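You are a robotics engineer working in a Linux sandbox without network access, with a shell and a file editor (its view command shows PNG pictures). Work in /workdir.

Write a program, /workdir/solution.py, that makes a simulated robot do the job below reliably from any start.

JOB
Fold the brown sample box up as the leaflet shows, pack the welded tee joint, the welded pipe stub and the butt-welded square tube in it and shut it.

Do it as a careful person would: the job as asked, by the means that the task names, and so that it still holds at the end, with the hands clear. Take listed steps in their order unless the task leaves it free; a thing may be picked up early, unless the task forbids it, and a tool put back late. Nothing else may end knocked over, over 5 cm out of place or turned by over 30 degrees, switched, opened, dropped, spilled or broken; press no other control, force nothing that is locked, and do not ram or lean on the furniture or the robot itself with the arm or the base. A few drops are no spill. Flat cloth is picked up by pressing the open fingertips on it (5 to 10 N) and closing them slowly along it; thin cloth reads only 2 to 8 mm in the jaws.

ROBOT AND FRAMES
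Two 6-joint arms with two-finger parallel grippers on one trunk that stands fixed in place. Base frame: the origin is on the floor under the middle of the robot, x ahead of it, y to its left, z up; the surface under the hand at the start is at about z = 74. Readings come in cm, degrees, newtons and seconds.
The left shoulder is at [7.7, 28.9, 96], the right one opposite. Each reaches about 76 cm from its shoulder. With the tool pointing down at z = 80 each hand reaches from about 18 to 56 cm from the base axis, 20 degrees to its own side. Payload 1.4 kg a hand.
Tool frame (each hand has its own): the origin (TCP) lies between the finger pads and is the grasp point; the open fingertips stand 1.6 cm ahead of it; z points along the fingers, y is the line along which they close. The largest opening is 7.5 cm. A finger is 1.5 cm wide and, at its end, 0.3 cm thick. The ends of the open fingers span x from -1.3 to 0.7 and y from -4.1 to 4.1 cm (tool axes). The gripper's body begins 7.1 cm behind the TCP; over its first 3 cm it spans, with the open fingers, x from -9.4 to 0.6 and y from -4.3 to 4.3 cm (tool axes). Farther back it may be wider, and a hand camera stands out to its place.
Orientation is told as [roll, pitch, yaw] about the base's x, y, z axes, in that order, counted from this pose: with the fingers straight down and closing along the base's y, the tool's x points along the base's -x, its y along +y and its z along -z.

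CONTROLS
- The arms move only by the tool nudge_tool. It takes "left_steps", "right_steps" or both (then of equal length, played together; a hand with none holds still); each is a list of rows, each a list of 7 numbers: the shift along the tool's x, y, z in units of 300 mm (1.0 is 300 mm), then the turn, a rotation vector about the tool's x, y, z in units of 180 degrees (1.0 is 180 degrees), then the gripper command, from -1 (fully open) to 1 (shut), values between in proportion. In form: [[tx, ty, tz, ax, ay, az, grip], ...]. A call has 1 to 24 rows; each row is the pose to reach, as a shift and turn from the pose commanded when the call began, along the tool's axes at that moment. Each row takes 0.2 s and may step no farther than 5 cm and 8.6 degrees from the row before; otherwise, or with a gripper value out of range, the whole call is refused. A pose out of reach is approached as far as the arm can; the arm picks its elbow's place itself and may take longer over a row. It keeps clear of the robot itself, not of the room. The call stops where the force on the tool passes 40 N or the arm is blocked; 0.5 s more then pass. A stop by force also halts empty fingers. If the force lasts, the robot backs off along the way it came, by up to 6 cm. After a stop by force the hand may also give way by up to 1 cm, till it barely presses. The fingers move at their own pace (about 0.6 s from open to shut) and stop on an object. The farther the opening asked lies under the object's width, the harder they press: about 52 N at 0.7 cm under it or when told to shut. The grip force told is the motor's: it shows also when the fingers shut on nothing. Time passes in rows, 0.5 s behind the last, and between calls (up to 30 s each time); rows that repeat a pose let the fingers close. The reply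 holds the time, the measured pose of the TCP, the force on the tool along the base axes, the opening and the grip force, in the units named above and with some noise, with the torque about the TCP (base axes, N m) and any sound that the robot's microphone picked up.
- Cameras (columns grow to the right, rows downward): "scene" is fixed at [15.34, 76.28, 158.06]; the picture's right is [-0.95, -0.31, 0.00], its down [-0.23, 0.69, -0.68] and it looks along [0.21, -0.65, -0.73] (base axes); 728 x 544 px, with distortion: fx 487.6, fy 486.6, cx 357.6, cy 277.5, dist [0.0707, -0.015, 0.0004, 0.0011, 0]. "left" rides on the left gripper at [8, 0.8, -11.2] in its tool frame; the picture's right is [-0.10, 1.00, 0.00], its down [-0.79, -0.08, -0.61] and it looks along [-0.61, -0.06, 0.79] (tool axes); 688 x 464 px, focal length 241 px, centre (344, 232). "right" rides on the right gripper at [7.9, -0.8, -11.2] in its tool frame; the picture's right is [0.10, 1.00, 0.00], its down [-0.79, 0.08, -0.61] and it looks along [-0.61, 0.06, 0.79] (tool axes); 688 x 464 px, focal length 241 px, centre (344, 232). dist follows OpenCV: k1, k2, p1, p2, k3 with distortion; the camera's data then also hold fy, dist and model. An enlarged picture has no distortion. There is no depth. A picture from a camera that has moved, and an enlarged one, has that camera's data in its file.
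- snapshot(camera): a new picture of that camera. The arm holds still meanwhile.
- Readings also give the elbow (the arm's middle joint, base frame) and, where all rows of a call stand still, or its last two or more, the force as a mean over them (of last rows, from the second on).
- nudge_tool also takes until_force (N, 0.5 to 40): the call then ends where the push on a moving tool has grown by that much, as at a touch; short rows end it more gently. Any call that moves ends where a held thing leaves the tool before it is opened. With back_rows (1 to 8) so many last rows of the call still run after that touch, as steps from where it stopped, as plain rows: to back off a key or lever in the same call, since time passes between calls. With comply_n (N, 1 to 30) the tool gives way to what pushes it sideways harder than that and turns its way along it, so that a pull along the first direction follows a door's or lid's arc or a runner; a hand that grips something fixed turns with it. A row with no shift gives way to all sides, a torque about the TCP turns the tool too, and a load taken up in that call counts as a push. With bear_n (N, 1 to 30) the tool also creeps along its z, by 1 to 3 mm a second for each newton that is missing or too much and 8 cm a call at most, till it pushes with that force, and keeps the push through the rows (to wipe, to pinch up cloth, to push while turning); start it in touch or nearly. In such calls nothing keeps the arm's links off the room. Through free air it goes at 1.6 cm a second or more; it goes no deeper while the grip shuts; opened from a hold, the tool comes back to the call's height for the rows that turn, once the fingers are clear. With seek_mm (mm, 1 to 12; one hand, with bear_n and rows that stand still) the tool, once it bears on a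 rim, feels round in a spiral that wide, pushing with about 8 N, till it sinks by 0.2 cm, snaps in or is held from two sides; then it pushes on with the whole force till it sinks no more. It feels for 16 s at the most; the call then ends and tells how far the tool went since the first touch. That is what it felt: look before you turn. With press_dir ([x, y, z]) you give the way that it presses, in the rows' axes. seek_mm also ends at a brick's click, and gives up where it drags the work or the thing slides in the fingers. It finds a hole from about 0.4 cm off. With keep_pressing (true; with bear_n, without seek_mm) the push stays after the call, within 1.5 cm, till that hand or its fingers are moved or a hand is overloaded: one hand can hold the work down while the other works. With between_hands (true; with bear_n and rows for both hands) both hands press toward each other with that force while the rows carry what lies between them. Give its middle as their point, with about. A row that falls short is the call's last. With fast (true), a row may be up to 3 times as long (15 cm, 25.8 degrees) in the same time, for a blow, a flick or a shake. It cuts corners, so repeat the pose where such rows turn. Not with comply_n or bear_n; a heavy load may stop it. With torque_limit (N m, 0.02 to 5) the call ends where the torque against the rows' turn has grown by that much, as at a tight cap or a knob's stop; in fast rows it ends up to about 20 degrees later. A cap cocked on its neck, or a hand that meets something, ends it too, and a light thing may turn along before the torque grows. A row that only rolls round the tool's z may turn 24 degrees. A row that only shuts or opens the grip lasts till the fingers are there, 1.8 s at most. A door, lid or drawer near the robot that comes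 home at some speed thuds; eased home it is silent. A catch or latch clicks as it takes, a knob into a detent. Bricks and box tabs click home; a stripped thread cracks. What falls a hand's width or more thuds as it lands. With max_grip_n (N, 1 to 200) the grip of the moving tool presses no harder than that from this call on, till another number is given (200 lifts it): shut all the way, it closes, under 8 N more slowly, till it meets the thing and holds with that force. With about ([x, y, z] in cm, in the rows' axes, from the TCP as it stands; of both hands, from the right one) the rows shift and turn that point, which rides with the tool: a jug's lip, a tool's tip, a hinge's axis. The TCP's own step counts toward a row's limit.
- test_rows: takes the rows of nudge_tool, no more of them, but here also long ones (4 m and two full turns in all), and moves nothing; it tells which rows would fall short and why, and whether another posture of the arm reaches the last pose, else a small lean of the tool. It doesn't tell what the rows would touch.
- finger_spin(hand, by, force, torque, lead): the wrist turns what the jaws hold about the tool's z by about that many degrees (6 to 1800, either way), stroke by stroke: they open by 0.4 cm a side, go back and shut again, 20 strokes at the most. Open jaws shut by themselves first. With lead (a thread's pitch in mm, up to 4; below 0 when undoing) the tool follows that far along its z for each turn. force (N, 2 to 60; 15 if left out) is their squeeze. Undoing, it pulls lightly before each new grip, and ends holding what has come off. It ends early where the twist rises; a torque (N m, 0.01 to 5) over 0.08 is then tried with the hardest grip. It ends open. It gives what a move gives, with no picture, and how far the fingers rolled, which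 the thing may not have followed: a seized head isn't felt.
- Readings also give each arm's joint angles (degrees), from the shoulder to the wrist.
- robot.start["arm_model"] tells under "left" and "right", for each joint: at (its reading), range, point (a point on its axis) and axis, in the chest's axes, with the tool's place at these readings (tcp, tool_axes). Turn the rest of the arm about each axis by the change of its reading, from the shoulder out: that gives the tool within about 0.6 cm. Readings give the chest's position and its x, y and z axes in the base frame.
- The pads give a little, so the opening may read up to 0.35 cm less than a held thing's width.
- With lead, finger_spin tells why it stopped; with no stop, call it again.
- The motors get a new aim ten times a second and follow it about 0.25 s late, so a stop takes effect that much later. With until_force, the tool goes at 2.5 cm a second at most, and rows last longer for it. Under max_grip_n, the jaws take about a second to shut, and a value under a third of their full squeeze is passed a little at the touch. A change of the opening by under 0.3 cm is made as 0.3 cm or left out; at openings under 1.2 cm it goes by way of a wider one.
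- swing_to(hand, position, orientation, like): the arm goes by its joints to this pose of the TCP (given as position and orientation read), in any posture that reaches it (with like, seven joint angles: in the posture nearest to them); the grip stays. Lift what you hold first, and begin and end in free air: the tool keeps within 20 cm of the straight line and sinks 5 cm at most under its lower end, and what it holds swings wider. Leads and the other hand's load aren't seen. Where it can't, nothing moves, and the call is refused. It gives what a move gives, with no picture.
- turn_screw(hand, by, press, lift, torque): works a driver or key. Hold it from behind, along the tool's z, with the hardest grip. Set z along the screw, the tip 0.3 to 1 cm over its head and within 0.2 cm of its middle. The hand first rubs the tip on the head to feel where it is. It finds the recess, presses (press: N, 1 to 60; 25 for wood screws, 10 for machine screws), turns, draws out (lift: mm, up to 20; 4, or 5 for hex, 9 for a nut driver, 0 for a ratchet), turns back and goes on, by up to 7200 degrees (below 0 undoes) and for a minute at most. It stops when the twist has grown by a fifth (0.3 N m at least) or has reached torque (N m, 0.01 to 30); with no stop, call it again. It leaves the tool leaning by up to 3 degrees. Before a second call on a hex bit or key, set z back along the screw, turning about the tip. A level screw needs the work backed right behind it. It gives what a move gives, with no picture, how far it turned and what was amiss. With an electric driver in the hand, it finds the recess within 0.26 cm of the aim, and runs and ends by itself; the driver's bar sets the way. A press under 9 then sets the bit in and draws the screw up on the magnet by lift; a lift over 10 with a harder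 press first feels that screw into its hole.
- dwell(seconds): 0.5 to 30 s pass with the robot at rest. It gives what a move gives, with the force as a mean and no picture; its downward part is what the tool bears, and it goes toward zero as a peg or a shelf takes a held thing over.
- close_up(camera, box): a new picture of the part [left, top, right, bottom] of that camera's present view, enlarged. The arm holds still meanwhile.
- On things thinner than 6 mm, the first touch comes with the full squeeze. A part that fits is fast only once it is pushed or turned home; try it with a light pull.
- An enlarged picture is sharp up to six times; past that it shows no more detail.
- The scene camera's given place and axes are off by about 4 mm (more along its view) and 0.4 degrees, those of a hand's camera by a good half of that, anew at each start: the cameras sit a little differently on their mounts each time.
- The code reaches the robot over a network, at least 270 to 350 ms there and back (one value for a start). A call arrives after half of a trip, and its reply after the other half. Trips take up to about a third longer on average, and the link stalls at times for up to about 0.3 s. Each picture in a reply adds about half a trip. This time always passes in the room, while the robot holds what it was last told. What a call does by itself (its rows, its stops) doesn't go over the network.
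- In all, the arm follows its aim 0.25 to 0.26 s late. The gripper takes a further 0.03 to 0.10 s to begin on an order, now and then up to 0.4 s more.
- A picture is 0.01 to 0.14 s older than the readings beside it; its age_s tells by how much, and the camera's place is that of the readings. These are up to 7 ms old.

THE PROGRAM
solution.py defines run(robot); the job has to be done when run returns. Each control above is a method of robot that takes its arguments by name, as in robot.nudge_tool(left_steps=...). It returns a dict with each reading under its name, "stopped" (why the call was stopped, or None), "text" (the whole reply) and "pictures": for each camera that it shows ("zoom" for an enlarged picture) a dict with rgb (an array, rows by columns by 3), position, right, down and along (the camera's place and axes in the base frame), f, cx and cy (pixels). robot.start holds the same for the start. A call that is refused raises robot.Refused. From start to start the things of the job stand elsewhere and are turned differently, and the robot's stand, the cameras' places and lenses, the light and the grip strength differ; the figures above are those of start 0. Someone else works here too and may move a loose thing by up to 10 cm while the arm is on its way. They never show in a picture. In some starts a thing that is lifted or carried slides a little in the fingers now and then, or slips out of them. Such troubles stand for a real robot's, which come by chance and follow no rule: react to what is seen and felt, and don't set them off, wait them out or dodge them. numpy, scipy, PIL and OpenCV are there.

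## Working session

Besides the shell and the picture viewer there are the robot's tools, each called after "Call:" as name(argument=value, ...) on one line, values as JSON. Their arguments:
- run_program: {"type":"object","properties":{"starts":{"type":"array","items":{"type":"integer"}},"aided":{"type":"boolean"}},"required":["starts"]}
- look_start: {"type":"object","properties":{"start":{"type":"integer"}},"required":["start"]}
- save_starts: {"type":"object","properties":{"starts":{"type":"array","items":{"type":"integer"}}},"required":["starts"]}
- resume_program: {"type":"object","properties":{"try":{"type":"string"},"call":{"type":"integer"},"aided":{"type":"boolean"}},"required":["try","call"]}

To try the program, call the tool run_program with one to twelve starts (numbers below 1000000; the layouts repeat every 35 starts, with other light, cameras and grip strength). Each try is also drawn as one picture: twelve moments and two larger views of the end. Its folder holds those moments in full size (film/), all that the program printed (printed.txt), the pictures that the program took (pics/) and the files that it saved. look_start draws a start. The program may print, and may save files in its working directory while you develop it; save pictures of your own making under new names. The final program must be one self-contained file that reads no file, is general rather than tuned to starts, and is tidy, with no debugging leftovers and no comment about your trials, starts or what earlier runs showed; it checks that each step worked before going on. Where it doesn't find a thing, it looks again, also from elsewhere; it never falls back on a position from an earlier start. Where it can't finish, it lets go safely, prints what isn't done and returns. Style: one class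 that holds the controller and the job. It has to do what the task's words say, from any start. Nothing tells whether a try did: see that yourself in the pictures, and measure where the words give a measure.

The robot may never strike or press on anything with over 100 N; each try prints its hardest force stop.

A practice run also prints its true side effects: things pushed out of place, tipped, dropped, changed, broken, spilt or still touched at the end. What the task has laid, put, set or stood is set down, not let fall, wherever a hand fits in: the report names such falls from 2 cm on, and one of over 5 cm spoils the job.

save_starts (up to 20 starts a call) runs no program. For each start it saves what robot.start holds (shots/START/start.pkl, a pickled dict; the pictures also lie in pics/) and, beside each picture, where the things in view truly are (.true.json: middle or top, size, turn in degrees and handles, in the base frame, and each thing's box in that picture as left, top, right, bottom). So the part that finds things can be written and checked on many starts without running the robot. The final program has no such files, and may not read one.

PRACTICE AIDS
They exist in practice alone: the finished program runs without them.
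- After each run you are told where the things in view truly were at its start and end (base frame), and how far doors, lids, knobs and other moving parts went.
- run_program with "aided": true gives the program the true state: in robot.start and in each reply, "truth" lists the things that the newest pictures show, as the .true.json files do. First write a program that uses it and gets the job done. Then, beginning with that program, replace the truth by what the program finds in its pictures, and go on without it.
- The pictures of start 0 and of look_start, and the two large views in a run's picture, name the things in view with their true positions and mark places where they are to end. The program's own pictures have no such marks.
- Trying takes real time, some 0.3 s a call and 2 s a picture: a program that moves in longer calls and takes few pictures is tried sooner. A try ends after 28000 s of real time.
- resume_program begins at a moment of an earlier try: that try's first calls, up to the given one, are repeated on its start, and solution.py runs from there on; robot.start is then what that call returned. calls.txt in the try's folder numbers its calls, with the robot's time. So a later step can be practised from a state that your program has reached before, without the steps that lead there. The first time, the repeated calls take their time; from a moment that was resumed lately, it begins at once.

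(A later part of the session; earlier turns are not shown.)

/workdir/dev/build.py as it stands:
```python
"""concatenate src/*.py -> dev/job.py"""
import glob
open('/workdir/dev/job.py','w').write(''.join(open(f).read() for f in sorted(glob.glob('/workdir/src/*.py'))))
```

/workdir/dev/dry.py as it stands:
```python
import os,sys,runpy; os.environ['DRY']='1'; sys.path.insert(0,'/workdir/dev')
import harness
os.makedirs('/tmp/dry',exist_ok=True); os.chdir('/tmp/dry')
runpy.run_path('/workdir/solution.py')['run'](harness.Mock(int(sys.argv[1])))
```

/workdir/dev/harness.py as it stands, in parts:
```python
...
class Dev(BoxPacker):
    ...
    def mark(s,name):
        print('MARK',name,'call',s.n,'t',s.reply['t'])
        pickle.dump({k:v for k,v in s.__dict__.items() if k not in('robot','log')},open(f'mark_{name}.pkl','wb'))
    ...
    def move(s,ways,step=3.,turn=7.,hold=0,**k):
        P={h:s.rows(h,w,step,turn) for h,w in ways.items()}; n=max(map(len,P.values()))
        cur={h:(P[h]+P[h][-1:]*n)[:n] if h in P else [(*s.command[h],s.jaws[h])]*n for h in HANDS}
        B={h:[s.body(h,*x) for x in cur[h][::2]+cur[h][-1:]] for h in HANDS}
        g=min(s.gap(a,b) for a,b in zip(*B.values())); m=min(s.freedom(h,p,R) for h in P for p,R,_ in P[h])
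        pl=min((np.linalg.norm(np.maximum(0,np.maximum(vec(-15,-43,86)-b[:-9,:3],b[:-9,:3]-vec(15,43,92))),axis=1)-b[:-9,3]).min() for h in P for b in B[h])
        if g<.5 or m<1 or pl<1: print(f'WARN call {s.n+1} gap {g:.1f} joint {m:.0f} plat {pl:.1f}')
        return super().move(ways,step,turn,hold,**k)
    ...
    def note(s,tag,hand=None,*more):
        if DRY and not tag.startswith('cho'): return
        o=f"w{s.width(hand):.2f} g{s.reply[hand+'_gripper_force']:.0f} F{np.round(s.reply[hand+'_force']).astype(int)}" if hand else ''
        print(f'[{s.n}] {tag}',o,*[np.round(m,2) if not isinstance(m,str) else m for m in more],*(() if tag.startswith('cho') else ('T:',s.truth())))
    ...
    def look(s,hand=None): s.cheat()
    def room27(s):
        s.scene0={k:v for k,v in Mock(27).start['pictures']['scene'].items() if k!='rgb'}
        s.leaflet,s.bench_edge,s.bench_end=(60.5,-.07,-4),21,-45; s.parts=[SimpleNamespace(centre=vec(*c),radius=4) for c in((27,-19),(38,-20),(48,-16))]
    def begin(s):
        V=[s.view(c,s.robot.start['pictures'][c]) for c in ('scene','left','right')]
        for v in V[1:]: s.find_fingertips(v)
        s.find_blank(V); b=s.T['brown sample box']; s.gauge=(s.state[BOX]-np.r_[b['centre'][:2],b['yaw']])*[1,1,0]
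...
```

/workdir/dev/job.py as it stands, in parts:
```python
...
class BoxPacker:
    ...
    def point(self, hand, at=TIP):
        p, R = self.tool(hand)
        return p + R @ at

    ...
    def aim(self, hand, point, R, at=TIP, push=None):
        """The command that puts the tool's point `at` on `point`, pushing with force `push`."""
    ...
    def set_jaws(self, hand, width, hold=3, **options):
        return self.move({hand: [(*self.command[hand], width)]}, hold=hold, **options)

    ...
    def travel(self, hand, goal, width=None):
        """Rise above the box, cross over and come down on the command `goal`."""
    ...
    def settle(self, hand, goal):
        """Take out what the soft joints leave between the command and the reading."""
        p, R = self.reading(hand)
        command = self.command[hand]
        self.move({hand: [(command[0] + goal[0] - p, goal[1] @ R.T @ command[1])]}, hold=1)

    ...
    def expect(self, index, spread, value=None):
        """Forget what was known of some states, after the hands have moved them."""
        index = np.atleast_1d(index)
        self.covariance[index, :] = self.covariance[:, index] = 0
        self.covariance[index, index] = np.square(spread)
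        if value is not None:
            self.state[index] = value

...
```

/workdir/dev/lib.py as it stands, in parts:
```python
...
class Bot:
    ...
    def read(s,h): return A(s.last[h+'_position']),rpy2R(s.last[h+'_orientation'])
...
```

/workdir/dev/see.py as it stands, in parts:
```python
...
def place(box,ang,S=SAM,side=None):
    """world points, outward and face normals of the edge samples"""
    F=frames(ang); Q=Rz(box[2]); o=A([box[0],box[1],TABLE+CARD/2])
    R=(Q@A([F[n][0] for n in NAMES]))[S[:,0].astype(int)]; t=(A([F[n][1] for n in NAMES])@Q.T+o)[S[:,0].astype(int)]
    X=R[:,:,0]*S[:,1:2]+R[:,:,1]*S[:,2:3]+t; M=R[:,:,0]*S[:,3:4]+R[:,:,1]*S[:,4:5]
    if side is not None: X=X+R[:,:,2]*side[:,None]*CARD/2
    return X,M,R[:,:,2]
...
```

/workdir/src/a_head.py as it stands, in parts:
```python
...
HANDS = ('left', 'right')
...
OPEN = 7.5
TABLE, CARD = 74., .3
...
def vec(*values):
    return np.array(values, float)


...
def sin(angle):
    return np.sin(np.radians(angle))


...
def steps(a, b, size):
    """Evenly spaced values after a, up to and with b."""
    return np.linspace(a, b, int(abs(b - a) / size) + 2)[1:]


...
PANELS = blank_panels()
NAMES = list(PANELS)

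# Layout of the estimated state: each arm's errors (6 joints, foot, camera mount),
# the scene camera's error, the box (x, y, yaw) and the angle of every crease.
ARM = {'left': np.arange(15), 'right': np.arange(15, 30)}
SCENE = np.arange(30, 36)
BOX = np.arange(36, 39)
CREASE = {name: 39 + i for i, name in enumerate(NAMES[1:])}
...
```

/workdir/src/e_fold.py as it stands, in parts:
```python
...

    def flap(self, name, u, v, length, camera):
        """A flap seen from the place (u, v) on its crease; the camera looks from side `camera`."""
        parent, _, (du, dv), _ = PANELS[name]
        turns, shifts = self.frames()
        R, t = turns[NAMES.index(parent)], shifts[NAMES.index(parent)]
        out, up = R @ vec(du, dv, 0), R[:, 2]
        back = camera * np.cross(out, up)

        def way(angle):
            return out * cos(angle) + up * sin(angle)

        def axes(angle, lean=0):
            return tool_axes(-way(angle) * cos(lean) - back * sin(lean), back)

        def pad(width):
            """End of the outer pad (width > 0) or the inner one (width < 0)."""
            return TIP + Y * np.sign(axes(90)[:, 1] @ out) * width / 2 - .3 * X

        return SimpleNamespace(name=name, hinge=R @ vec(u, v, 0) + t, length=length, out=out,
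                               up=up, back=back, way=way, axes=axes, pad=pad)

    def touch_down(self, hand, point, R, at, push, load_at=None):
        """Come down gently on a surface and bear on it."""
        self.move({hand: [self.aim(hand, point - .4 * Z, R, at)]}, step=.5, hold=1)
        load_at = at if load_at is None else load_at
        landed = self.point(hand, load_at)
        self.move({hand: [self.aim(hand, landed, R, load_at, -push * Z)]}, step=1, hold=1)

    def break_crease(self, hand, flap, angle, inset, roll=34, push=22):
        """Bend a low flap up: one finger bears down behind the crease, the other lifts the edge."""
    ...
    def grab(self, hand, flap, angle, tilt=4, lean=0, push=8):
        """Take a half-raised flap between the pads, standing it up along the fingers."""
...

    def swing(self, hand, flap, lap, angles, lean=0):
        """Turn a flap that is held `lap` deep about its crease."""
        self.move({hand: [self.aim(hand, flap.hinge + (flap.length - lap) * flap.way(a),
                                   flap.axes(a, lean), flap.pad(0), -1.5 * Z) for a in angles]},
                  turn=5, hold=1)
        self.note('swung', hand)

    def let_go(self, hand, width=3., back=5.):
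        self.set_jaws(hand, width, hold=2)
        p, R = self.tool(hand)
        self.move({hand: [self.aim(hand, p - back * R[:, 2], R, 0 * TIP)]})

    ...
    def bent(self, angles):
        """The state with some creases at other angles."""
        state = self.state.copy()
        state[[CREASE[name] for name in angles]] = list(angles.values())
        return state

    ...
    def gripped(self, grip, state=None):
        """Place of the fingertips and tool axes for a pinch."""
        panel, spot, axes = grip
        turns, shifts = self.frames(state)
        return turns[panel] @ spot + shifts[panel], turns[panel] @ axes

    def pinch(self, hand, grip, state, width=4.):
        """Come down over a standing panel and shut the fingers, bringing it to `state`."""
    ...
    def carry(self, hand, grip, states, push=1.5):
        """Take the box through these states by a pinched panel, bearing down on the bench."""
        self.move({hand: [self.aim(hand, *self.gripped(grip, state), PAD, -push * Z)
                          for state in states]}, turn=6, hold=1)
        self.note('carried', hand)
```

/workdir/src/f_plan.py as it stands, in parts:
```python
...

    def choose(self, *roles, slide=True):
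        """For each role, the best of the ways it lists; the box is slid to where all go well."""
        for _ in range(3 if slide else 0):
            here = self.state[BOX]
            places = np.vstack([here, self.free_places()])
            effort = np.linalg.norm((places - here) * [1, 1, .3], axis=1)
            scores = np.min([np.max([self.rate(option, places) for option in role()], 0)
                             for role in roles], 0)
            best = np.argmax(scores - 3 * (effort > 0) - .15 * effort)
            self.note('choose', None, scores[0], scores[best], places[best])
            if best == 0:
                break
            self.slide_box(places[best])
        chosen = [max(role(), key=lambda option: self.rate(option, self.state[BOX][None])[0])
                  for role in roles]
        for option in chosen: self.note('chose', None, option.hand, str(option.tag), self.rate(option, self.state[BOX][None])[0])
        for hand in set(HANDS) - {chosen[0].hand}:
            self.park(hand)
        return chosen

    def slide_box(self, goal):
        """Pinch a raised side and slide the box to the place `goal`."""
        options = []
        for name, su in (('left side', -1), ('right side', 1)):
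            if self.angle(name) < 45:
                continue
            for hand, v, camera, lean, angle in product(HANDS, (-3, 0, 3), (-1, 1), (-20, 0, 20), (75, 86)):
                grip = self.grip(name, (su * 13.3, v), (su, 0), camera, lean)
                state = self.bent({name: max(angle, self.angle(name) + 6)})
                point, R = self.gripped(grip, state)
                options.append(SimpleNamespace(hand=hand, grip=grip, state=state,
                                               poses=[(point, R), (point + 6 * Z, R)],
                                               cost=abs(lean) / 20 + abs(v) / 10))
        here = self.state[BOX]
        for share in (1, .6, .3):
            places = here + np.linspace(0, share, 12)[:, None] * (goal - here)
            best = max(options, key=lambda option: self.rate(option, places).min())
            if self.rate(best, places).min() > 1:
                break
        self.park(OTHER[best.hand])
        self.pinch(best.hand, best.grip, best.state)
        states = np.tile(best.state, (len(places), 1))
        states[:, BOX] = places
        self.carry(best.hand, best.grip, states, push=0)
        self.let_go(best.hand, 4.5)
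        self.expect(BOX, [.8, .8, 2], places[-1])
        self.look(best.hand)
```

View /workdir/runs/044_start27/film.png

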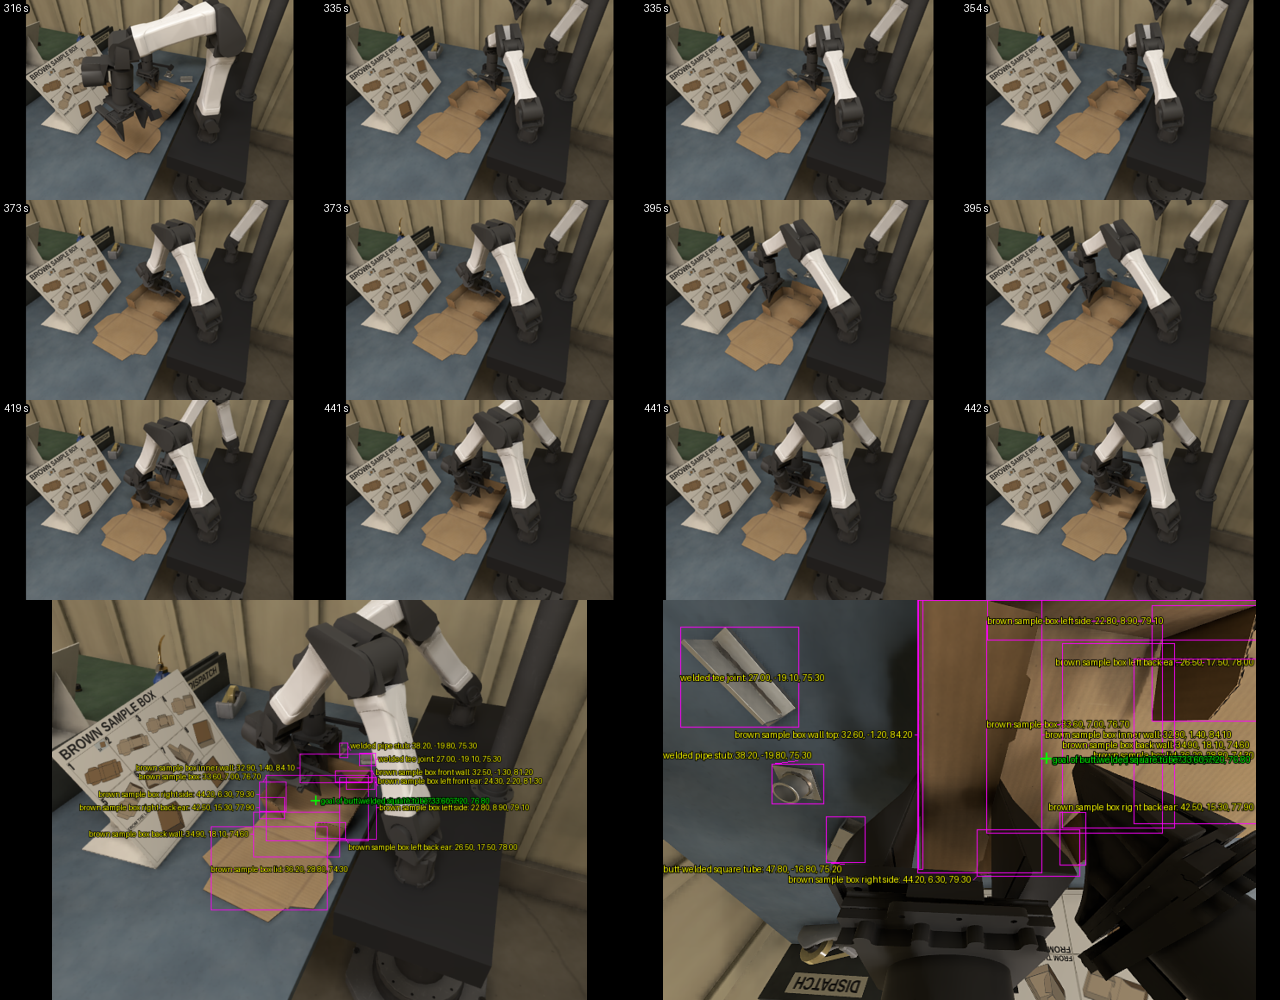

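```bash
cd /workdir
python3 - <<'E'
s=open('src/a_head.py').read()
s=s.replace("""NAMES = list(PANELS)
""","""NAMES = list(PANELS)
# Flaps that are taken by their edge: their length, and where along the crease that can be done.
FLAPS = {'left side': (5.3, (-5, 0, 5)), 'right side': (5.3, (-5, 0, 5)),
         'left lid wing': (4.5, (-1.5, 1.5)), 'right lid wing': (4.5, (-1.5, 1.5)),
         'lid flap': (4.52, (-3, 0, 3)), 'inner wall': (5.16, (-2.5, 0, 2.5))}
""")
open('src/a_head.py','w').write(s)
s=open('src/e_fold.py').read()
s=s.replace('''    def flap(self, name, u, v, length, camera):
        """A flap seen from the place (u, v) on its crease; the camera looks from side `camera`."""
        parent, _, (du, dv), _ = PANELS[name]
''','''    def flap(self, name, offset, camera):
        """A flap seen from a place along its crease; the hand's camera is on side `camera`."""
        parent, (u, v), (du, dv), _ = PANELS[name]
''')
s=s.replace('''        return SimpleNamespace(name=name, hinge=R @ vec(u, v, 0) + t, length=length, out=out,
                               up=up, back=back, way=way, axes=axes, pad=pad)
''','''        return SimpleNamespace(name=name, hinge=R @ vec(u, v, 0) + t + offset * back, out=out, up=up,
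                               length=FLAPS.get(name, [0])[0], back=back, way=way, axes=axes, pad=pad)
''')
s=s.replace('''    def swing(self, hand, flap, lap, angles, lean=0):
        """Turn a flap that is held `lap` deep about its crease."""
        self.move({hand: [self.aim(hand, flap.hinge + (flap.length - lap) * flap.way(a),
                                   flap.axes(a, lean), flap.pad(0), -1.5 * Z) for a in angles]},
                  turn=5, hold=1)
        self.note('swung', hand)
''','''    def swing(self, hand, flap, lap, angles):
        """Turn a flap that is held `lap` deep about its crease."""
        self.move({hand: [self.aim(hand, flap.hinge + (flap.length - lap) * flap.way(a),
                                   flap.axes(a), flap.pad(0), -Z * np.interp(a, [90, 120], [3, 8]))
                          for a in angles]}, turn=5, hold=1)
        self.note('swung', hand)

    def flatten(self, hand, flap, lap, start):
        """From a pinch, press the flap over flat with the outer finger, so that it stays folded."""
        way = []
        for angle in steps(start, 180, 5):
            tool = np.interp(angle, [start + 10, 175], [start, 86])
            reach = np.interp(angle, [start, 170], [flap.length - lap, min(flap.length - lap, flap.length - 2)])
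            width = CARD + (flap.length - reach) * sin(angle - tool) + np.interp(angle, [start, 170], [0, 1.2])
            spot = flap.hinge + reach * flap.way(angle) + CARD / 2 * flap.way(angle - 90)
            push = np.interp(angle, [120, 140], [9, 12])
            way.append((*self.aim(hand, spot, flap.axes(tool), flap.pad(width), -push * Z), width))
        self.move({hand: way[:4]}, turn=5); self.note('flat1', hand)
        self.move({hand: way[4:]}, turn=5, hold=4)
        self.note('flat', hand)
        self.move({hand: [(*self.aim(hand, flap.hinge + reach * flap.way(a) + rise * Z, flap.axes(90),
                                     flap.pad(w)), w)
                          for a, rise, w in ((170, 0, width), (130, .3, 4), (90, 1, 4.5), (80, 5, 4.5))]}, step=1.5)
''')
open('src/e_fold.py','w').write(s)
s=open('src/f_plan.py').read()
s=s.replace("""(-20, 0, 20), (75, 86)):""","""(-20, 0, 20), (78, 88)):""")
s=s.replace("""state = self.bent({name: max(angle, self.angle(name) + 6)})""","""state = self.bent({name: angle})""")
s=s.replace("""cost=abs(lean) / 20 + abs(v) / 10))""","""cost=abs(lean) / 20 + abs(v) / 10
                                               + abs(angle - self.angle(name)) / 10))""")
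open('src/f_plan.py','w').write(s)
open('src/g_steps.py','w').write('''    # ------------------------------------------------------------------ the steps of the leaflet

    def ways_to_lift(self, name):
        """Hands and places for lifting a flap by its edge and pressing it over."""
        for hand, offset, camera in product(HANDS, FLAPS[name][1], (-1, 1)):
            flap = self.flap(name, offset, camera)
            poses = [(flap.hinge + out * flap.out + up * Z, flap.axes(angle)) for out, up, angle in
                     ((2.5, 0, 86), (2.5, 8, 90), (2, 2, 124), (-2, 3.5, 120), (-5, 0, 86), (-2, 8, 90))]
            yield SimpleNamespace(hand=hand, name=name, place=(name, offset, camera), poses=poses,
                                  cost=abs(offset) / 10, tag=(name, offset, camera))

    def take_flap(self, hand, place):
        """Get a flap between the pads. Returns how deep it is held."""
        name = place[0]
        flap = self.flap(*place)
        self.travel(hand, self.aim(hand, flap.hinge + 2 * flap.out + 7 * Z, flap.axes(90)), OPEN)
        for _ in range(3):
            if self.angle(name) >= 11.5:
                break
            self.break_crease(hand, self.flap(*place), self.angle(name), .35 if name == 'inner wall' else 1.2)
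            self.expect(CREASE[name], 4, self.angle(name) + 11)
            self.look(hand)
            self.note('broken')
        return self.grab(hand, self.flap(*place), self.angle(name))

    def fold_flap(self, *names):
        """Fold one of these flaps, whichever is handiest, till it stays upright."""
        way, = self.choose(lambda: (way for name in names for way in self.ways_to_lift(name)))
        hand, flap = way.hand, self.flap(*way.place)
        lap = self.take_flap(hand, way.place)
        flap = self.flap(*way.place)
        self.swing(hand, flap, lap, steps(86, 122, 8))
        self.flatten(hand, flap, lap, 122)
        self.expect(CREASE[way.name], 8, 95)
        self.look(hand)
        self.note('folded')
        return way.name

    def fold_ear(self, name):
        """Pinch an ear from above and twist it in."""
        side, (u, v), _, _ = PANELS[name]
        su, sv = np.sign(u), np.sign(v)

        def ways():
            for hand, camera, stand in product(HANDS, (-1, 1), (80, 87)):
                grip = self.grip(name, (su * 13.6, sv * 12.3), (su, 0), camera)
                poses = [self.gripped(grip, self.bent({side: stand, name: a})) for a in (0, 40, 80, 120, 155)]
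                yield SimpleNamespace(hand=hand, grip=grip, stand=stand, cost=(87 - stand) / 10, tag=(camera, stand),
                                      poses=poses + [(p + 6 * Z, R) for p, R in poses[:3:2]])

        way, = self.choose(ways)
        hand, grip = way.hand, way.grip

        def states(*angles):
            return [self.bent({side: way.stand, name: a}) for a in np.concatenate(angles)]

        self.pinch(hand, grip, *states([self.angle(name)]))
        self.carry(hand, grip, states(steps(self.angle(name), 155, 10)), 5)
        self.carry(hand, grip, states(steps(155, 90, 10)), 3)
        self.let_go(hand, 2.5, 4)
        self.expect(CREASE[name], 8, 80)
        self.look(hand)
        self.note('ear')
''')
s=open('src/f_plan.py').read()
s=s.replace("for _ in range(3 if slide else 0):","for _ in range(3 if max(map(self.angle, ('left side', 'right side'))) > 45 else 0):").replace("def choose(self, *roles, slide=True):","def choose(self, *roles):")
open('src/f_plan.py','w').write(s)
E
cat > solution.py <<'E'
import sys; sys.path.insert(0,'/workdir/dev')
from harness import *
def run(robot):
    b=Dev(robot); b.begin(); b.room27()
    first=b.fold_flap('left side','right side'); b.mark('s1')
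    if b.angle(first)<75: return
    b.fold_flap({'left side':'right side','right side':'left side'}[first]); b.mark('s2')
E
python3 dev/dry.py 27
```

```text
[0] chose  left ('left side', 5, 1) 7.76
MARK s1 call 25 t 0.0
[25] choose  3.63 9.0 [37.5 19.   7. ]
[31] choose  9.0 9.0 [37.5 19.   7. ]
[31] chose  left ('right side', 0, -1) 9.0
MARK s2 call 55 t 0.0
```

Call:
run_program(starts=[27], aided=true)

```text
start 27: the program ran to its end; ended at 44 s after 17 calls; force stops 0; side effects: none; picture: runs/045_start27/film.png
truly, at the start (base frame, cm): brown sample box middle [42.6, 14.8, 74.1], turned 8.0 degrees; welded tee joint middle [27.0, -19.1, 75.3], turned 24.0 degrees; brown sample box inside top [42.5, 15.0, 74.3], turned 8.0 degrees; welded pipe stub middle [38.2, -19.8, 75.3], turned 172.0 degrees; butt-welded square tube middle [48.7, -13.4, 75.2], turned 116.0 degrees; brown sample box inner wall middle [44.8, -2.3, 74.1], turned to -0.0 degrees (shut 90.0, open 0.0); brown sample box left front ear middle [31.4, 2.0, 74.1], turned to -0.0 degrees (shut 90.0, open 0.0); brown sample box wall top middle [44.4, 0.7, 74.1], turned to -0.0 degrees (shut 90.0, open 0.0); brown sample box left side middle [29.9, 13.2, 74.1], turned to 0.0 degrees (shut 90.0, open 0.0); brown sample box front wall middle [44.1, 3.6, 74.1], turned to -0.0 degrees (shut 90.0, open 0.0); brown sample box left back ear middle [28.4, 24.3, 74.1], turned to 0.0 degrees (shut 90.0, open 0.0); brown sample box back wall middle [41.1, 26.1, 74.1], turned to -0.0 degrees (shut 90.0, open 0.0); brown sample box right front ear middle [56.7, 5.4, 74.1], turned to -0.0 degrees (shut 90.0, open 0.0); brown sample box left lid wing middle [27.9, 35.6, 74.1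], turned to 0.0 degrees (shut 90.0, open 0.0); brown sample box right side middle [55.3, 16.5, 74.1], turned to 0.0 degrees (shut 90.0, open 0.0); brown sample box lid middle [39.6, 36.8, 74.1], turned to 0.0 degrees (shut 90.0, open 0.0)
truly, at the end (base frame, cm): brown sample box middle [45.4, 15.3, 74.2], turned 5.0 degrees; welded tee joint middle [27.0, -19.1, 75.3], turned 24.0 degrees; brown sample box inside top [45.4, 15.5, 74.3], turned 5.0 degrees; welded pipe stub middle [38.2, -19.8, 75.3], turned 172.0 degrees; butt-welded square tube middle [48.7, -13.4, 75.2], turned 116.0 degrees; brown sample box left side middle [34.1, 14.3, 76.5], turned to 62.4 degrees (shut 90.0, open 0.0); brown sample box left back ear middle [33.1, 25.5, 76.5], turned to 0.1 degrees (shut 90.0, open 0.0); brown sample box back wall middle [44.4, 26.6, 74.2], turned to -0.2 degrees (shut 90.0, open 0.0); brown sample box left front ear middle [35.1, 3.1, 76.5], turned to -0.0 degrees (shut 90.0, open 0.0); brown sample box left lid wing middle [31.7, 36.7, 74.2], turned to 0.0 degrees (shut 90.0, open 0.0); brown sample box front wall middle [46.4, 4.1, 74.1], turned to 0.0 degrees (shut 90.0, open 0.0); brown sample box lid middle [43.4, 37.4, 74.1], turned to 0.1 degrees (shut 90.0, open 0.0); brown sample box wall top middle [46.7, 1.1, 74.1], turned to 0.0 degrees (shut 90.0, open 0.0); brown sample box right side middle [58.2, 16.5, 74.2], turned to 0.3 degrees (shut 90.0, open 0.0); brown sample box right back ear middle [57.1, 27.7, 74.2], turned to 0.1 degrees (shut 90.0, open 0.0); brown sample box inner wall middle [47.0, -1.8, 74.2], turned to 0.0 degrees (shut 90.0, open 0.0)
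truly, parts that move: brown sample box inner wall turns from 90 (shut) to 0 (open) degrees: -0 at the start, -0 to -0 on the way, 0 at the end; brown sample box left front ear turns from 90 (shut) to 0 (open) degrees: -0 at the start, -0 to -0 on the way, -0 at the end; brown sample box wall top turns from 90 (shut) to 0 (open) degrees: -0 at the start, -0 to -0 on the way, 0 at the end; brown sample box left side turns from 90 (shut) to 0 (open) degrees: 0 at the start, 0 to 120.6 on the way, 62.4 at the end; brown sample box front wall turns from 90 (shut) to 0 (open) degrees: -0 at the start, -0 to 0.1 on the way, 0 at the end; brown sample box left back ear turns from 90 (shut) to 0 (open) degrees: 0 at the start, 0 to 0.1 on the way, 0.1 at the end; brown sample box back wall turns from 90 (shut) to 0 (open) degrees: -0 at the start, -0.2 to 0.2 on the way, -0.2 at the end; brown sample box right front ear turns from 90 (shut) to 0 (open) degrees: -0 at the start, -0 to -0 on the way, -0 at the end
[0] chose  left ('left side', 5, 1) 7.76
[8] closed w6.16 g14 F[-5 -2 22] [-5.31 -0.81 -0.16] T:  |42.4,14.8,8
[9] rolled w4.90 g0 F[-6  0 16] T: LS=14 |42.8,14.9,8
[10] broken  T: LS=14 |42.8,14.9,8
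[12] landed w5.78 g0 F[0 0 4] [-0.82 -0.23 -0.  ] T: LS=14 |42.8,14.9,8
[13] grabbed w0.32 g21 F[-1  0  3] 1.27 T: LS=77 |43.4,15.3,8
[14] swung w0.25 g16 F[-2  1 10] T: LS=121 |43.4,15.3,8
[15] flat1 w1.54 g0 F[ 3 -2  4] T: LS=111 |44.8,15.1,6
[16] flat w3.38 g0 F[-4 -3 14] T: LS=70 |44.9,15.1,6
[17] folded  T: LS=62 |45.4,15.3,5
MARK s1 call 17 t 43.6
```

```bash
cd /workdir; python3 - <<'E'
s=open('src/e_fold.py').read()
a=s.index("    def flatten("); b=s.index("    def let_go(")
s=s[:a]+'''    def press_over(self, hand, flap, angle, goal, roll=30, push=22):
        """Over-fold a raised flap: one finger holds the card down, the other closes over the flap."""
        R, outside = flap.axes(87.5), flap.length * cos(angle) + .7
        width = min(OPEN, outside + flap.length + .4)
        start = flap.hinge + outside * flap.out - CARD / 2 * Z
        self.move({hand: [(*self.aim(hand, start + 3 * Z, R, flap.pad(width)), width)]}, hold=1)
        command = self.aim(hand, start + 1.3 * Z, R, flap.pad(width))
        self.move({hand: [command]}, step=1.5, hold=1)
        self.settle(hand, command)
        self.touch_down(hand, start, R, flap.pad(width), push, flap.pad(-width * .6))
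        pivot = self.point(hand, flap.pad(-width))
        self.note('landed', hand, pivot - flap.hinge)
        shut = (width - outside) * sin(goal) / sin(goal - roll) + .1
        way = [(-3, width)] + [(a, width - a / roll) for a in steps(0, roll, 4)]
        way += [(roll, w) for w in steps(width - 1, shut, .4)]
        way = [(*self.aim(hand, pivot, flap.axes(90 + a), flap.pad(-w + a / 130), -push * Z), w) for a, w in way]
        self.move({hand: way[:14]}, turn=4, max_grip_n=25); self.note('half', hand)
        self.move({hand: way[14:]}, turn=4, hold=4, max_grip_n=25)
        self.note('over', hand)
        self.move({hand: [(*self.aim(hand, pivot + rise * Z, flap.axes(90 + a), flap.pad(-w), -force * Z), w)
                          for a, w, rise, force in ((roll, width - 1.5, 0, push * .7), (0, width - 1, 0, 2),
                                                    (0, width - 1, flap.length + 2, 0))]},
                  step=1.5, max_grip_n=200)

'''+s[b:]
s=s.replace("-Z * np.interp(a, [90, 120], [3, 8]))","-3 * Z)")
open('src/e_fold.py','w').write(s)
s=open('src/g_steps.py').read()
s=s.replace('''        self.swing(hand, flap, lap, steps(86, 122, 8))
        self.flatten(hand, flap, lap, 122)
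''','''        self.swing(hand, flap, lap, np.r_[steps(86, 120, 8), steps(120, 80, 8)])
        self.set_jaws(hand, OPEN, hold=2)
        self.expect(CREASE[way.name], 6, 62)
        self.look(hand); self.note('open')
        self.press_over(hand, self.flap(*way.place), self.angle(way.name), 165)
''')
open('src/g_steps.py','w').write(s)
E
python3 dev/dry.py 27
```

```text
[0] chose  left ('left side', 5, 1) 7.76
MARK s1 call 31 t 0.0
[31] choose  3.63 9.0 [37.5 19.   7. ]
[37] choose  9.0 9.0 [37.5 19.   7. ]
[37] chose  left ('right side', 0, -1) 9.0
MARK s2 call 67 t 0.0
```

Call:
run_program(starts=[27], aided=true)

```text
start 27: the program ran to its end; ended at 59 s after 23 calls; force stops 0; side effects: none; picture: runs/046_start27/film.png
truly, at the start (base frame, cm): brown sample box middle [42.6, 14.8, 74.1], turned 8.0 degrees; welded tee joint middle [27.0, -19.1, 75.3], turned 24.0 degrees; brown sample box inside top [42.5, 15.0, 74.3], turned 8.0 degrees; welded pipe stub middle [38.2, -19.8, 75.3], turned 172.0 degrees; butt-welded square tube middle [48.7, -13.4, 75.2], turned 116.0 degrees; brown sample box inner wall middle [44.8, -2.3, 74.1], turned to -0.0 degrees (shut 90.0, open 0.0); brown sample box left front ear middle [31.4, 2.0, 74.1], turned to -0.0 degrees (shut 90.0, open 0.0); brown sample box wall top middle [44.4, 0.7, 74.1], turned to -0.0 degrees (shut 90.0, open 0.0); brown sample box left side middle [29.9, 13.2, 74.1], turned to 0.0 degrees (shut 90.0, open 0.0); brown sample box front wall middle [44.1, 3.6, 74.1], turned to -0.0 degrees (shut 90.0, open 0.0); brown sample box left back ear middle [28.4, 24.3, 74.1], turned to 0.0 degrees (shut 90.0, open 0.0); brown sample box back wall middle [41.1, 26.1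, 74.1], turned to -0.0 degrees (shut 90.0, open 0.0); brown sample box right front ear middle [56.7, 5.4, 74.1], turned to -0.0 degrees (shut 90.0, open 0.0); brown sample box left lid wing middle [27.9, 35.6, 74.1], turned to 0.0 degrees (shut 90.0, open 0.0); brown sample box right side middle [55.3, 16.5, 74.1], turned to 0.0 degrees (shut 90.0, open 0.0); brown sample box lid middle [39.6, 36.8, 74.1], turned to 0.0 degrees (shut 90.0, open 0.0)
truly, at the end (base frame, cm): brown sample box middle [43.5, 15.3, 74.1], turned 8.0 degrees; welded tee joint middle [27.0, -19.1, 75.3], turned 24.0 degrees; brown sample box inside top [43.5, 15.4, 74.3], turned 8.0 degrees; welded pipe stub middle [38.2, -19.8, 75.3], turned 172.0 degrees; butt-welded square tube middle [48.7, -13.4, 75.2], turned 116.0 degrees; brown sample box left side middle [32.7, 13.7, 76.7], turned to 73.2 degrees (shut 90.0, open 0.0); brown sample box left back ear middle [31.0, 24.8, 76.7], turned to -1.1 degrees (shut 90.0, open 0.0); brown sample box back wall middle [41.9, 26.5, 74.2], turned to 0.1 degrees (shut 90.0, open 0.0); brown sample box left front ear middle [34.3, 2.5, 76.7], turned to -1.1 degrees (shut 90.0, open 0.0); brown sample box left lid wing middle [28.6, 35.8, 74.2], turned to 0.0 degrees (shut 90.0, open 0.0); brown sample box lid middle [40.3, 37.2, 74.2], turned to -0.1 degrees (shut 90.0, open 0.0); brown sample box front wall middle [45.2, 4.1, 74.2], turned to 0.1 degrees (shut 90.0, open 0.0); brown sample box wall top middle [45.6, 1.1, 74.2], turned to -0.0 degrees (shut 90.0, open 0.0); brown sample box right back ear middle [54.5, 28.3, 74.2], turned to 0.1 degrees (shut 90.0, open 0.0); brown sample box right side middle [56.2, 17.1, 74.2], turned to 0.4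 degrees (shut 90.0, open 0.0); brown sample box inner wall middle [46.0, -1.8, 74.2], turned to -0.0 degrees (shut 90.0, open 0.0)
truly, parts that move: brown sample box inner wall turns from 90 (shut) to 0 (open) degrees: -0 at the start, -0 to -0 on the way, -0 at the end; brown sample box left front ear turns from 90 (shut) to 0 (open) degrees: -0 at the start, -2.7 to -0 on the way, -1.1 at the end; brown sample box wall top turns from 90 (shut) to 0 (open) degrees: -0 at the start, -0 to -0 on the way, -0 at the end; brown sample box left side turns from 90 (shut) to 0 (open) degrees: 0 at the start, 0 to 135.8 on the way, 73.2 at the end; brown sample box front wall turns from 90 (shut) to 0 (open) degrees: -0 at the start, -0 to 0.2 on the way, 0.1 at the end; brown sample box left back ear turns from 90 (shut) to 0 (open) degrees: 0 at the start, -2.7 to 0.1 on the way, -1.1 at the end; brown sample box back wall turns from 90 (shut) to 0 (open) degrees: -0 at the start, -0 to 0.2 on the way, 0.1 at the end; brown sample box right front ear turns from 90 (shut) to 0 (open) degrees: -0 at the start, -0 to -0 on the way, -0 at the end
[0] chose  left ('left side', 5, 1) 7.76
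[8] closed w6.16 g9 F[-5 -3 22] [-5.29 -0.79 -0.17] T:  |42.5,14.8,8
[9] rolled w4.79 g0 F[-4 -1 18] T: LS=15 |43.0,14.9,8
[10] broken  T: LS=15 |43.0,14.9,8
[12] landed w5.83 g0 F[ 0 -1  3] [-0.8  -0.25  0.02] T: LS=15 |43.0,14.9,8
[13] grabbed w0.36 g20 F[ 0 -1  3] 1.32 T: LS=76 |43.5,15.3,8
[14] swung w0.25 g15 F[ 1 -1  4] T: LS=78 |43.5,15.3,8
[15] open  T: LS=56 |43.5,15.3,8
[20] landed w7.47 g0 F[ 4  2 21] [3.61 0.47 0.01] T: LS=56 |43.5,15.3,8
[21] half w4.52 g0 F[-2  0 23] T: LS=104 |43.5,15.2,8
[22] over w1.63 g5 F[ 0 -1 22] T: LS=136 LFE=-3 LBE=-3 |43.5,15.3,8
[23] folded  T: LS=73 |43.5,15.3,8
MARK s1 call 23 t 59.2
```

```bash
cd /workdir; python3 - <<'E'
s=open('src/e_fold.py').read()
s=s.replace("flap.pad(-w + a / 130), -push * Z), w) for a, w in way]","flap.pad(-w + a / 130),\n                          -push * Z - flap.out * np.interp(w, [shut, 3, 5], [2, 5, 1])), w) for a, w in way]")
s=s.replace("""        self.move({hand: way[:14]}, turn=4, max_grip_n=25); self.note('half', hand)
        self.move({hand: way[14:]}, turn=4, hold=4, max_grip_n=25)
        self.note('over', hand)""","""        self.move({hand: way}, turn=4, hold=4, max_grip_n=25)
        self.note('over', hand, self.point(hand, flap.pad(-self.width(hand))) - flap.hinge)""")
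open('src/e_fold.py','w').write(s)
s=open('src/g_steps.py').read()
s=s.replace('''        self.press_over(hand, self.flap(*way.place), self.angle(way.name), 165)
        self.expect(CREASE[way.name], 8, 95)
        self.look(hand)
        self.note('folded')
''','''        for _ in range(3):
            self.press_over(hand, self.flap(*way.place), self.angle(way.name), 170)
            self.expect(CREASE[way.name], 8, self.angle(way.name) + 18)
            self.look(hand)
            self.note('folded')
            if self.angle(way.name) > 85:
                break
''')
open('src/g_steps.py','w').write(s)
E
cat > solution.py <<'E'
import sys; sys.path.insert(0,'/workdir/dev')
from harness import *
def run(robot):
    b=Dev(robot); b.begin(); b.room27()
    first=b.fold_flap('left side','right side'); b.mark('s1')
    if b.angle(first)<80: return
    b.fold_flap({'left side':'right side','right side':'left side'}[first]); b.mark('s2')
    if min(b.angle('left side'),b.angle('right side'))<80: return
    for n in ('left back ear','left front ear','right back ear','right front ear'):
        b.fold_ear(n)
        if b.angle(n)<60: return
    b.mark('ears')
E
python3 dev/dry.py 27
```

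```text
[0] chose  left ('left side', 5, 1) 7.76
MARK s1 call 39 t 0.0
[39] choose  3.63 9.0 [37.5 19.   7. ]
[45] choose  9.0 9.0 [37.5 19.   7. ]
[45] chose  left ('right side', 0, -1) 9.0
MARK s2 call 83 t 0.0
[83] choose  8.71 8.71 [37.5 19.   7. ]
[83] chose  left (-1, 87) 8.71
[92] choose  9.0 9.0 [37.5 19.   7. ]
[92] chose  left (1, 87) 9.0
[100] choose  9.0 9.0 [37.5 19.   7. ]
[100] chose  left (-1, 87) 9.0
[108] choose  -2.01 8.86 [37.5 25.  -7. ]
[114] choose  8.86 8.86 [37.5 25.  -7. ]
[114] chose  left (1, 87) 8.86
MARK ears call 123 t 0.0
```

Call:
run_program(starts=[27], aided=true)

```text
start 27: the program ran to its end; ended at 241 s after 97 calls; force stops 1, the hardest at 40 N; side effects: none; picture: runs/047_start27/film.png
truly, at the start (base frame, cm): brown sample box middle [42.6, 14.8, 74.1], turned 8.0 degrees; welded tee joint middle [27.0, -19.1, 75.3], turned 24.0 degrees; brown sample box inside top [42.5, 15.0, 74.3], turned 8.0 degrees; welded pipe stub middle [38.2, -19.8, 75.3], turned 172.0 degrees; butt-welded square tube middle [48.7, -13.4, 75.2], turned 116.0 degrees; brown sample box inner wall middle [44.8, -2.3, 74.1], turned to -0.0 degrees (shut 90.0, open 0.0); brown sample box left front ear middle [31.4, 2.0, 74.1], turned to -0.0 degrees (shut 90.0, open 0.0); brown sample box wall top middle [44.4, 0.7, 74.1], turned to -0.0 degrees (shut 90.0, open 0.0); brown sample box left side middle [29.9, 13.2, 74.1], turned to 0.0 degrees (shut 90.0, open 0.0); brown sample box front wall middle [44.1, 3.6, 74.1], turned to -0.0 degrees (shut 90.0, open 0.0); brown sample box left back ear middle [28.4, 24.3, 74.1], turned to 0.0 degrees (shut 90.0, open 0.0); brown sample box back wall middle [41.1, 26.1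, 74.1], turned to -0.0 degrees (shut 90.0, open 0.0); brown sample box right front ear middle [56.7, 5.4, 74.1], turned to -0.0 degrees (shut 90.0, open 0.0); brown sample box left lid wing middle [27.9, 35.6, 74.1], turned to 0.0 degrees (shut 90.0, open 0.0); brown sample box right side middle [55.3, 16.5, 74.1], turned to 0.0 degrees (shut 90.0, open 0.0); brown sample box lid middle [39.6, 36.8, 74.1], turned to 0.0 degrees (shut 90.0, open 0.0)
truly, at the end (base frame, cm): brown sample box middle [35.5, 18.1, 74.2], turned 6.0 degrees; welded tee joint middle [27.0, -19.1, 75.3], turned 24.0 degrees; brown sample box inside top [35.5, 18.3, 74.3], turned 6.0 degrees; welded pipe stub middle [38.2, -19.8, 75.3], turned 172.0 degrees; butt-welded square tube middle [48.7, -13.4, 75.2], turned 116.0 degrees; brown sample box right side middle [48.2, 19.4, 74.4], turned to 5.9 degrees (shut 90.0, open 0.0); brown sample box right back ear middle [47.1, 30.6, 74.4], turned to 0.4 degrees (shut 90.0, open 0.0); brown sample box right front ear middle [49.4, 8.2, 74.4], turned to 0.2 degrees (shut 90.0, open 0.0); brown sample box back wall middle [34.4, 29.4, 74.2], turned to -0.0 degrees (shut 90.0, open 0.0); brown sample box front wall middle [36.7, 6.8, 74.2], turned to 0.0 degrees (shut 90.0, open 0.0); brown sample box wall top middle [37.0, 3.9, 74.2], turned to -0.1 degrees (shut 90.0, open 0.0); sample box leaflet middle [69.3, 19.0, 87.3], turned -86.0 degrees; brown sample box left side middle [25.1, 17.0, 76.8], turned to 84.4 degrees (shut 90.0, open 0.0); brown sample box inner wall middle [37.3, 0.9, 74.2], turned to -0.0 degrees (shut 90.0, open 0.0); brown sample box right lid wing middle [44.9, 41.6, 74.2], turned to 0.5 degrees (shut 90.0, open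 0.0); brown sample box left back ear middle [23.8, 28.2, 76.8], turned to -4.7 degrees (shut 90.0, open 0.0)
truly, parts that move: brown sample box inner wall turns from 90 (shut) to 0 (open) degrees: -0 at the start, -0 to -0 on the way, -0 at the end; brown sample box left front ear turns from 90 (shut) to 0 (open) degrees: -0 at the start, -20.5 to -0 on the way, -4.6 at the end; brown sample box wall top turns from 90 (shut) to 0 (open) degrees: -0 at the start, -0.1 to -0 on the way, -0.1 at the end; brown sample box left side turns from 90 (shut) to 0 (open) degrees: 0 at the start, 0 to 145.3 on the way, 84.4 at the end; brown sample box front wall turns from 90 (shut) to 0 (open) degrees: -0 at the start, -0 to 0.4 on the way, 0 at the end; brown sample box left back ear turns from 90 (shut) to 0 (open) degrees: 0 at the start, -20.7 to 0.1 on the way, -4.7 at the end; brown sample box back wall turns from 90 (shut) to 0 (open) degrees: -0 at the start, -0 to 0.5 on the way, -0 at the end; brown sample box right front ear turns from 90 (shut) to 0 (open) degrees: -0 at the start, -0 to 0.2 on the way, 0.2 at the end
] T: LS=83 LFE=-2 LBE=-2 |43.4,15.3,8
[37] over w1.82 g7 F[-3 -1 20] [3.64 0.47 0.28] T: LS=145 LFE=-20 LBE=-21 |43.4,15.3,8
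[38] folded  T: LS=85 LFE=-4 LBE=-5 |43.5,15.4,8
MARK s1 call 38 t 98.3
[38] choose  0.12 9.0 [37.5 19.   7. ]
[41] pinched w0.21 g52 F[-1  0  1] T: LS=87 LFE=-4 LBE=-5 |43.4,15.4,8
[42] carried w0.21 g52 F[1 0 0] T: LS=87 LFE=-4 LBE=-5 |38.4,18.6,7
[44] choose  8.88 8.88 [37.94 18.96  7.  ]
[44] chose  left ('right side', 0, -1) 8.88
[51] closed w6.21 g14 F[ 5  0 21] [ 4.68  0.56 -0.23] T: LS=85 LFE=-4 LBE=-5 |38.4,18.6,7
STOPPED 52 stopped in row 14 (left hand): the arm was blocked (hand on something 
[52] rolled w4.94 g0 F[ 2 -1  0] T: LS=85 LFE=-4 LBE=-5 RS=9 |38.4,18.6,7
[53] broken  T: LS=85 LFE=-4 LBE=-5 RS=9 |38.4,18.6,7
[59] closed w5.66 g6 F[ 8  0 22] [ 3.91  0.64 -0.04] T: LS=85 LFE=-4 LBE=-5 |38.4,18.6,7
STOPPED 60 stopped in row 14 (left hand): the arm was blocked (hand on something 
[60] rolled w4.92 g0 F[ 2  0 -1] T: LS=85 LFE=-4 LBE=-5 RS=7 |38.0,18.5,7
[61] broken  T: LS=85 LFE=-4 LBE=-5 RS=7 |37.8,18.5,7
[67] closed w5.76 g8 F[ 6  2 22] [ 4.36  0.79 -0.08] T: LS=85 LFE=-4 LBE=-5 |38.2,18.4,8
STOPPED 68 stopped in row 14 (left hand): the arm was blocked (hand on something 
[68] rolled w4.88 g0 F[ 2 -1 -2] T: LS=85 LFE=-4 LBE=-5 RS=6 |37.6,18.3,7
[69] broken  T: LS=85 LFE=-4 LBE=-5 RS=6 |37.5,18.3,7
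[71] landed w5.02 g0 F[0 0 8] [-0.71  0.12  0.38] T: LS=85 LFE=-4 LBE=-5 |37.5,18.3,7 tilt 1 z74.3
[72] grabbed w0.00 g40 F[-1  0 -2] 0.55 T: LS=85 LFE=-4 LBE=-5 RS=6 |36.4,18.3,7
[73] swung w0.00 g40 F[ 3 -1  0] T: LS=85 LFE=-4 LBE=-5 RS=6 |36.4,18.3,7
[74] open  T: LS=85 LFE=-4 LBE=-5 RS=6 |36.4,18.3,7
[79] landed w7.47 g0 F[-2 -1 23] [-2.05 -0.01  0.37] T: LS=85 LFE=-4 LBE=-5 |37.3,18.0,7 tilt 1 z74.3
STOPPED 80 stopped in row 3 (left hand): the force on the tool passed its limit a
[80] over w7.50 g0 F[ 2  0 -1] [-2.02  0.08  0.68] T: LS=85 LFE=-4 LBE=-5 RS=4 |37.2,18.1,8
[81] folded  T: LS=84 LFE=-4 LBE=-5 RS=6 |35.3,18.2,6
[86] landed w7.43 g0 F[-2  0 23] [-1.69 -0.42  0.15] T: LS=84 LFE=-4 LBE=-5 RS=6 |35.3,18.2,6
[88] over w0.30 g0 F[ 2  1 23] [-2.09 -0.04 -0.28] T: LS=84 LFE=-5 LBE=-5 RS=6 |35.5,18.1,6
[89] folded  T: LS=84 LFE=-5 LBE=-5 RS=6 |35.4,18.2,6
[94] landed w7.49 g0 F[-4  2 23] [-1.67 -0.48  0.16] T: LS=84 LFE=-5 LBE=-5 RS=6 |35.4,18.2,6
[96] over w0.34 g0 F[ 1  0 23] [-2.05 -0.07 -0.23] T: LS=84 LFE=-5 LBE=-5 RS=6 |35.6,18.1,6
[97] folded  T: LS=84 LFE=-5 LBE=-5 RS=6 |35.5,18.1,6
MARK s2 call 97 t 240.7
```

```bash
cd /workdir
ls runs/*/pics/*zoom*.json | tail -1 | xargs cat | cut -c1-700; echo; head -12 runs/047_start27/printed.txt | cut -c1-150; sed -n 12,20p runs/047_start27/printed.txt | cut -c1-150; grep -n "^5[12] \|^5[12]:" runs/047_start27/calls.txt | cut -c1-400; sed -n 52,53p runs/047_start27/calls.txt | cut -c1-300
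```

```text
{"position": [3.0, 83.64, 143.6], "right": [-0.9276, -0.3736, 0.0], "down": [-0.2379, 0.5908, -0.771], "along": [0.288, -0.7151, -0.6369], "f": 1472.3, "cx": 634.3, "cy": -11.5, "age_s": 0.02}

[0] chose  left ('left side', 5, 1) 7.76
[8] closed w6.16 g14 F[-5 -1 23] [-5.25 -0.78 -0.18] T:  |42.5,14.8,8
[9] rolled w4.85 g0 F[-6  0 16] T: LS=14 |42.7,14.9,8
[10] broken  T: LS=14 |42.7,14.9,8
[12] landed w5.85 g0 F[0 0 4] [-0.74 -0.24 -0.01] T: LS=14 |42.7,14.9,8
[13] grabbed w0.32 g19 F[-3  0  2] 1.31 T: LS=78 |43.1,15.2,8
[14] swung w0.25 g15 F[0 0 5] T: LS=78 |43.1,15.2,8
[15] open  T: LS=57 |43.1,15.2,8
[20] landed w7.41 g0 F[ 2  0 22] [ 3.64  0.64 -0.03] T: LS=57 |43.1,15.2,8
[22] over w1.29 g6 F[-2 -1 22] [2.3  0.3  0.23] T: LS=137 LFE=-6 LBE=-6 |43.1,15.2,8
[23] folded  T: LS=76 |43.2,15.3,8
[28] landed w7.45 g0 F[ 4 -1 21] [ 5.08  0.82 -0.06] T: LS=76 |43.2,15.3,8
[28] landed w7.45 g0 F[ 4 -1 21] [ 5.08  0.82 -0.06] T: LS=76 |43.2,15.3,8
[30] over w1.67 g6 F[-3 -1 22] [3.28 0.41 0.29] T: LS=143 LFE=-16 LBE=-16 |43.2,15.3,8
[31] folded  T: LS=83 LFE=-2 LBE=-2 |43.4,15.3,8
[36] landed w7.05 g0 F[ 3  1 22] [5.4  0.75 0.04] T: LS=83 LFE=-2 LBE=-2 |43.4,15.3,8
[37] over w1.82 g7 F[-3 -1 20] [3.64 0.47 0.28] T: LS=145 LFE=-20 LBE=-21 |43.4,15.3,8
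[38] folded  T: LS=85 LFE=-4 LBE=-5 |43.5,15.4,8
MARK s1 call 38 t 98.3
[38] choose  0.12 9.0 [37.5 19.   7. ]
[41] pinched w0.21 g52 F[-1  0  1] T: LS=87 LFE=-4 LBE=-5 |43.4,15.4,8
51:51 126.9 s nudge_tool
52:52 131.1 s nudge_tool
52 131.1 s nudge_tool
53 133.1 s nudge_tool
```

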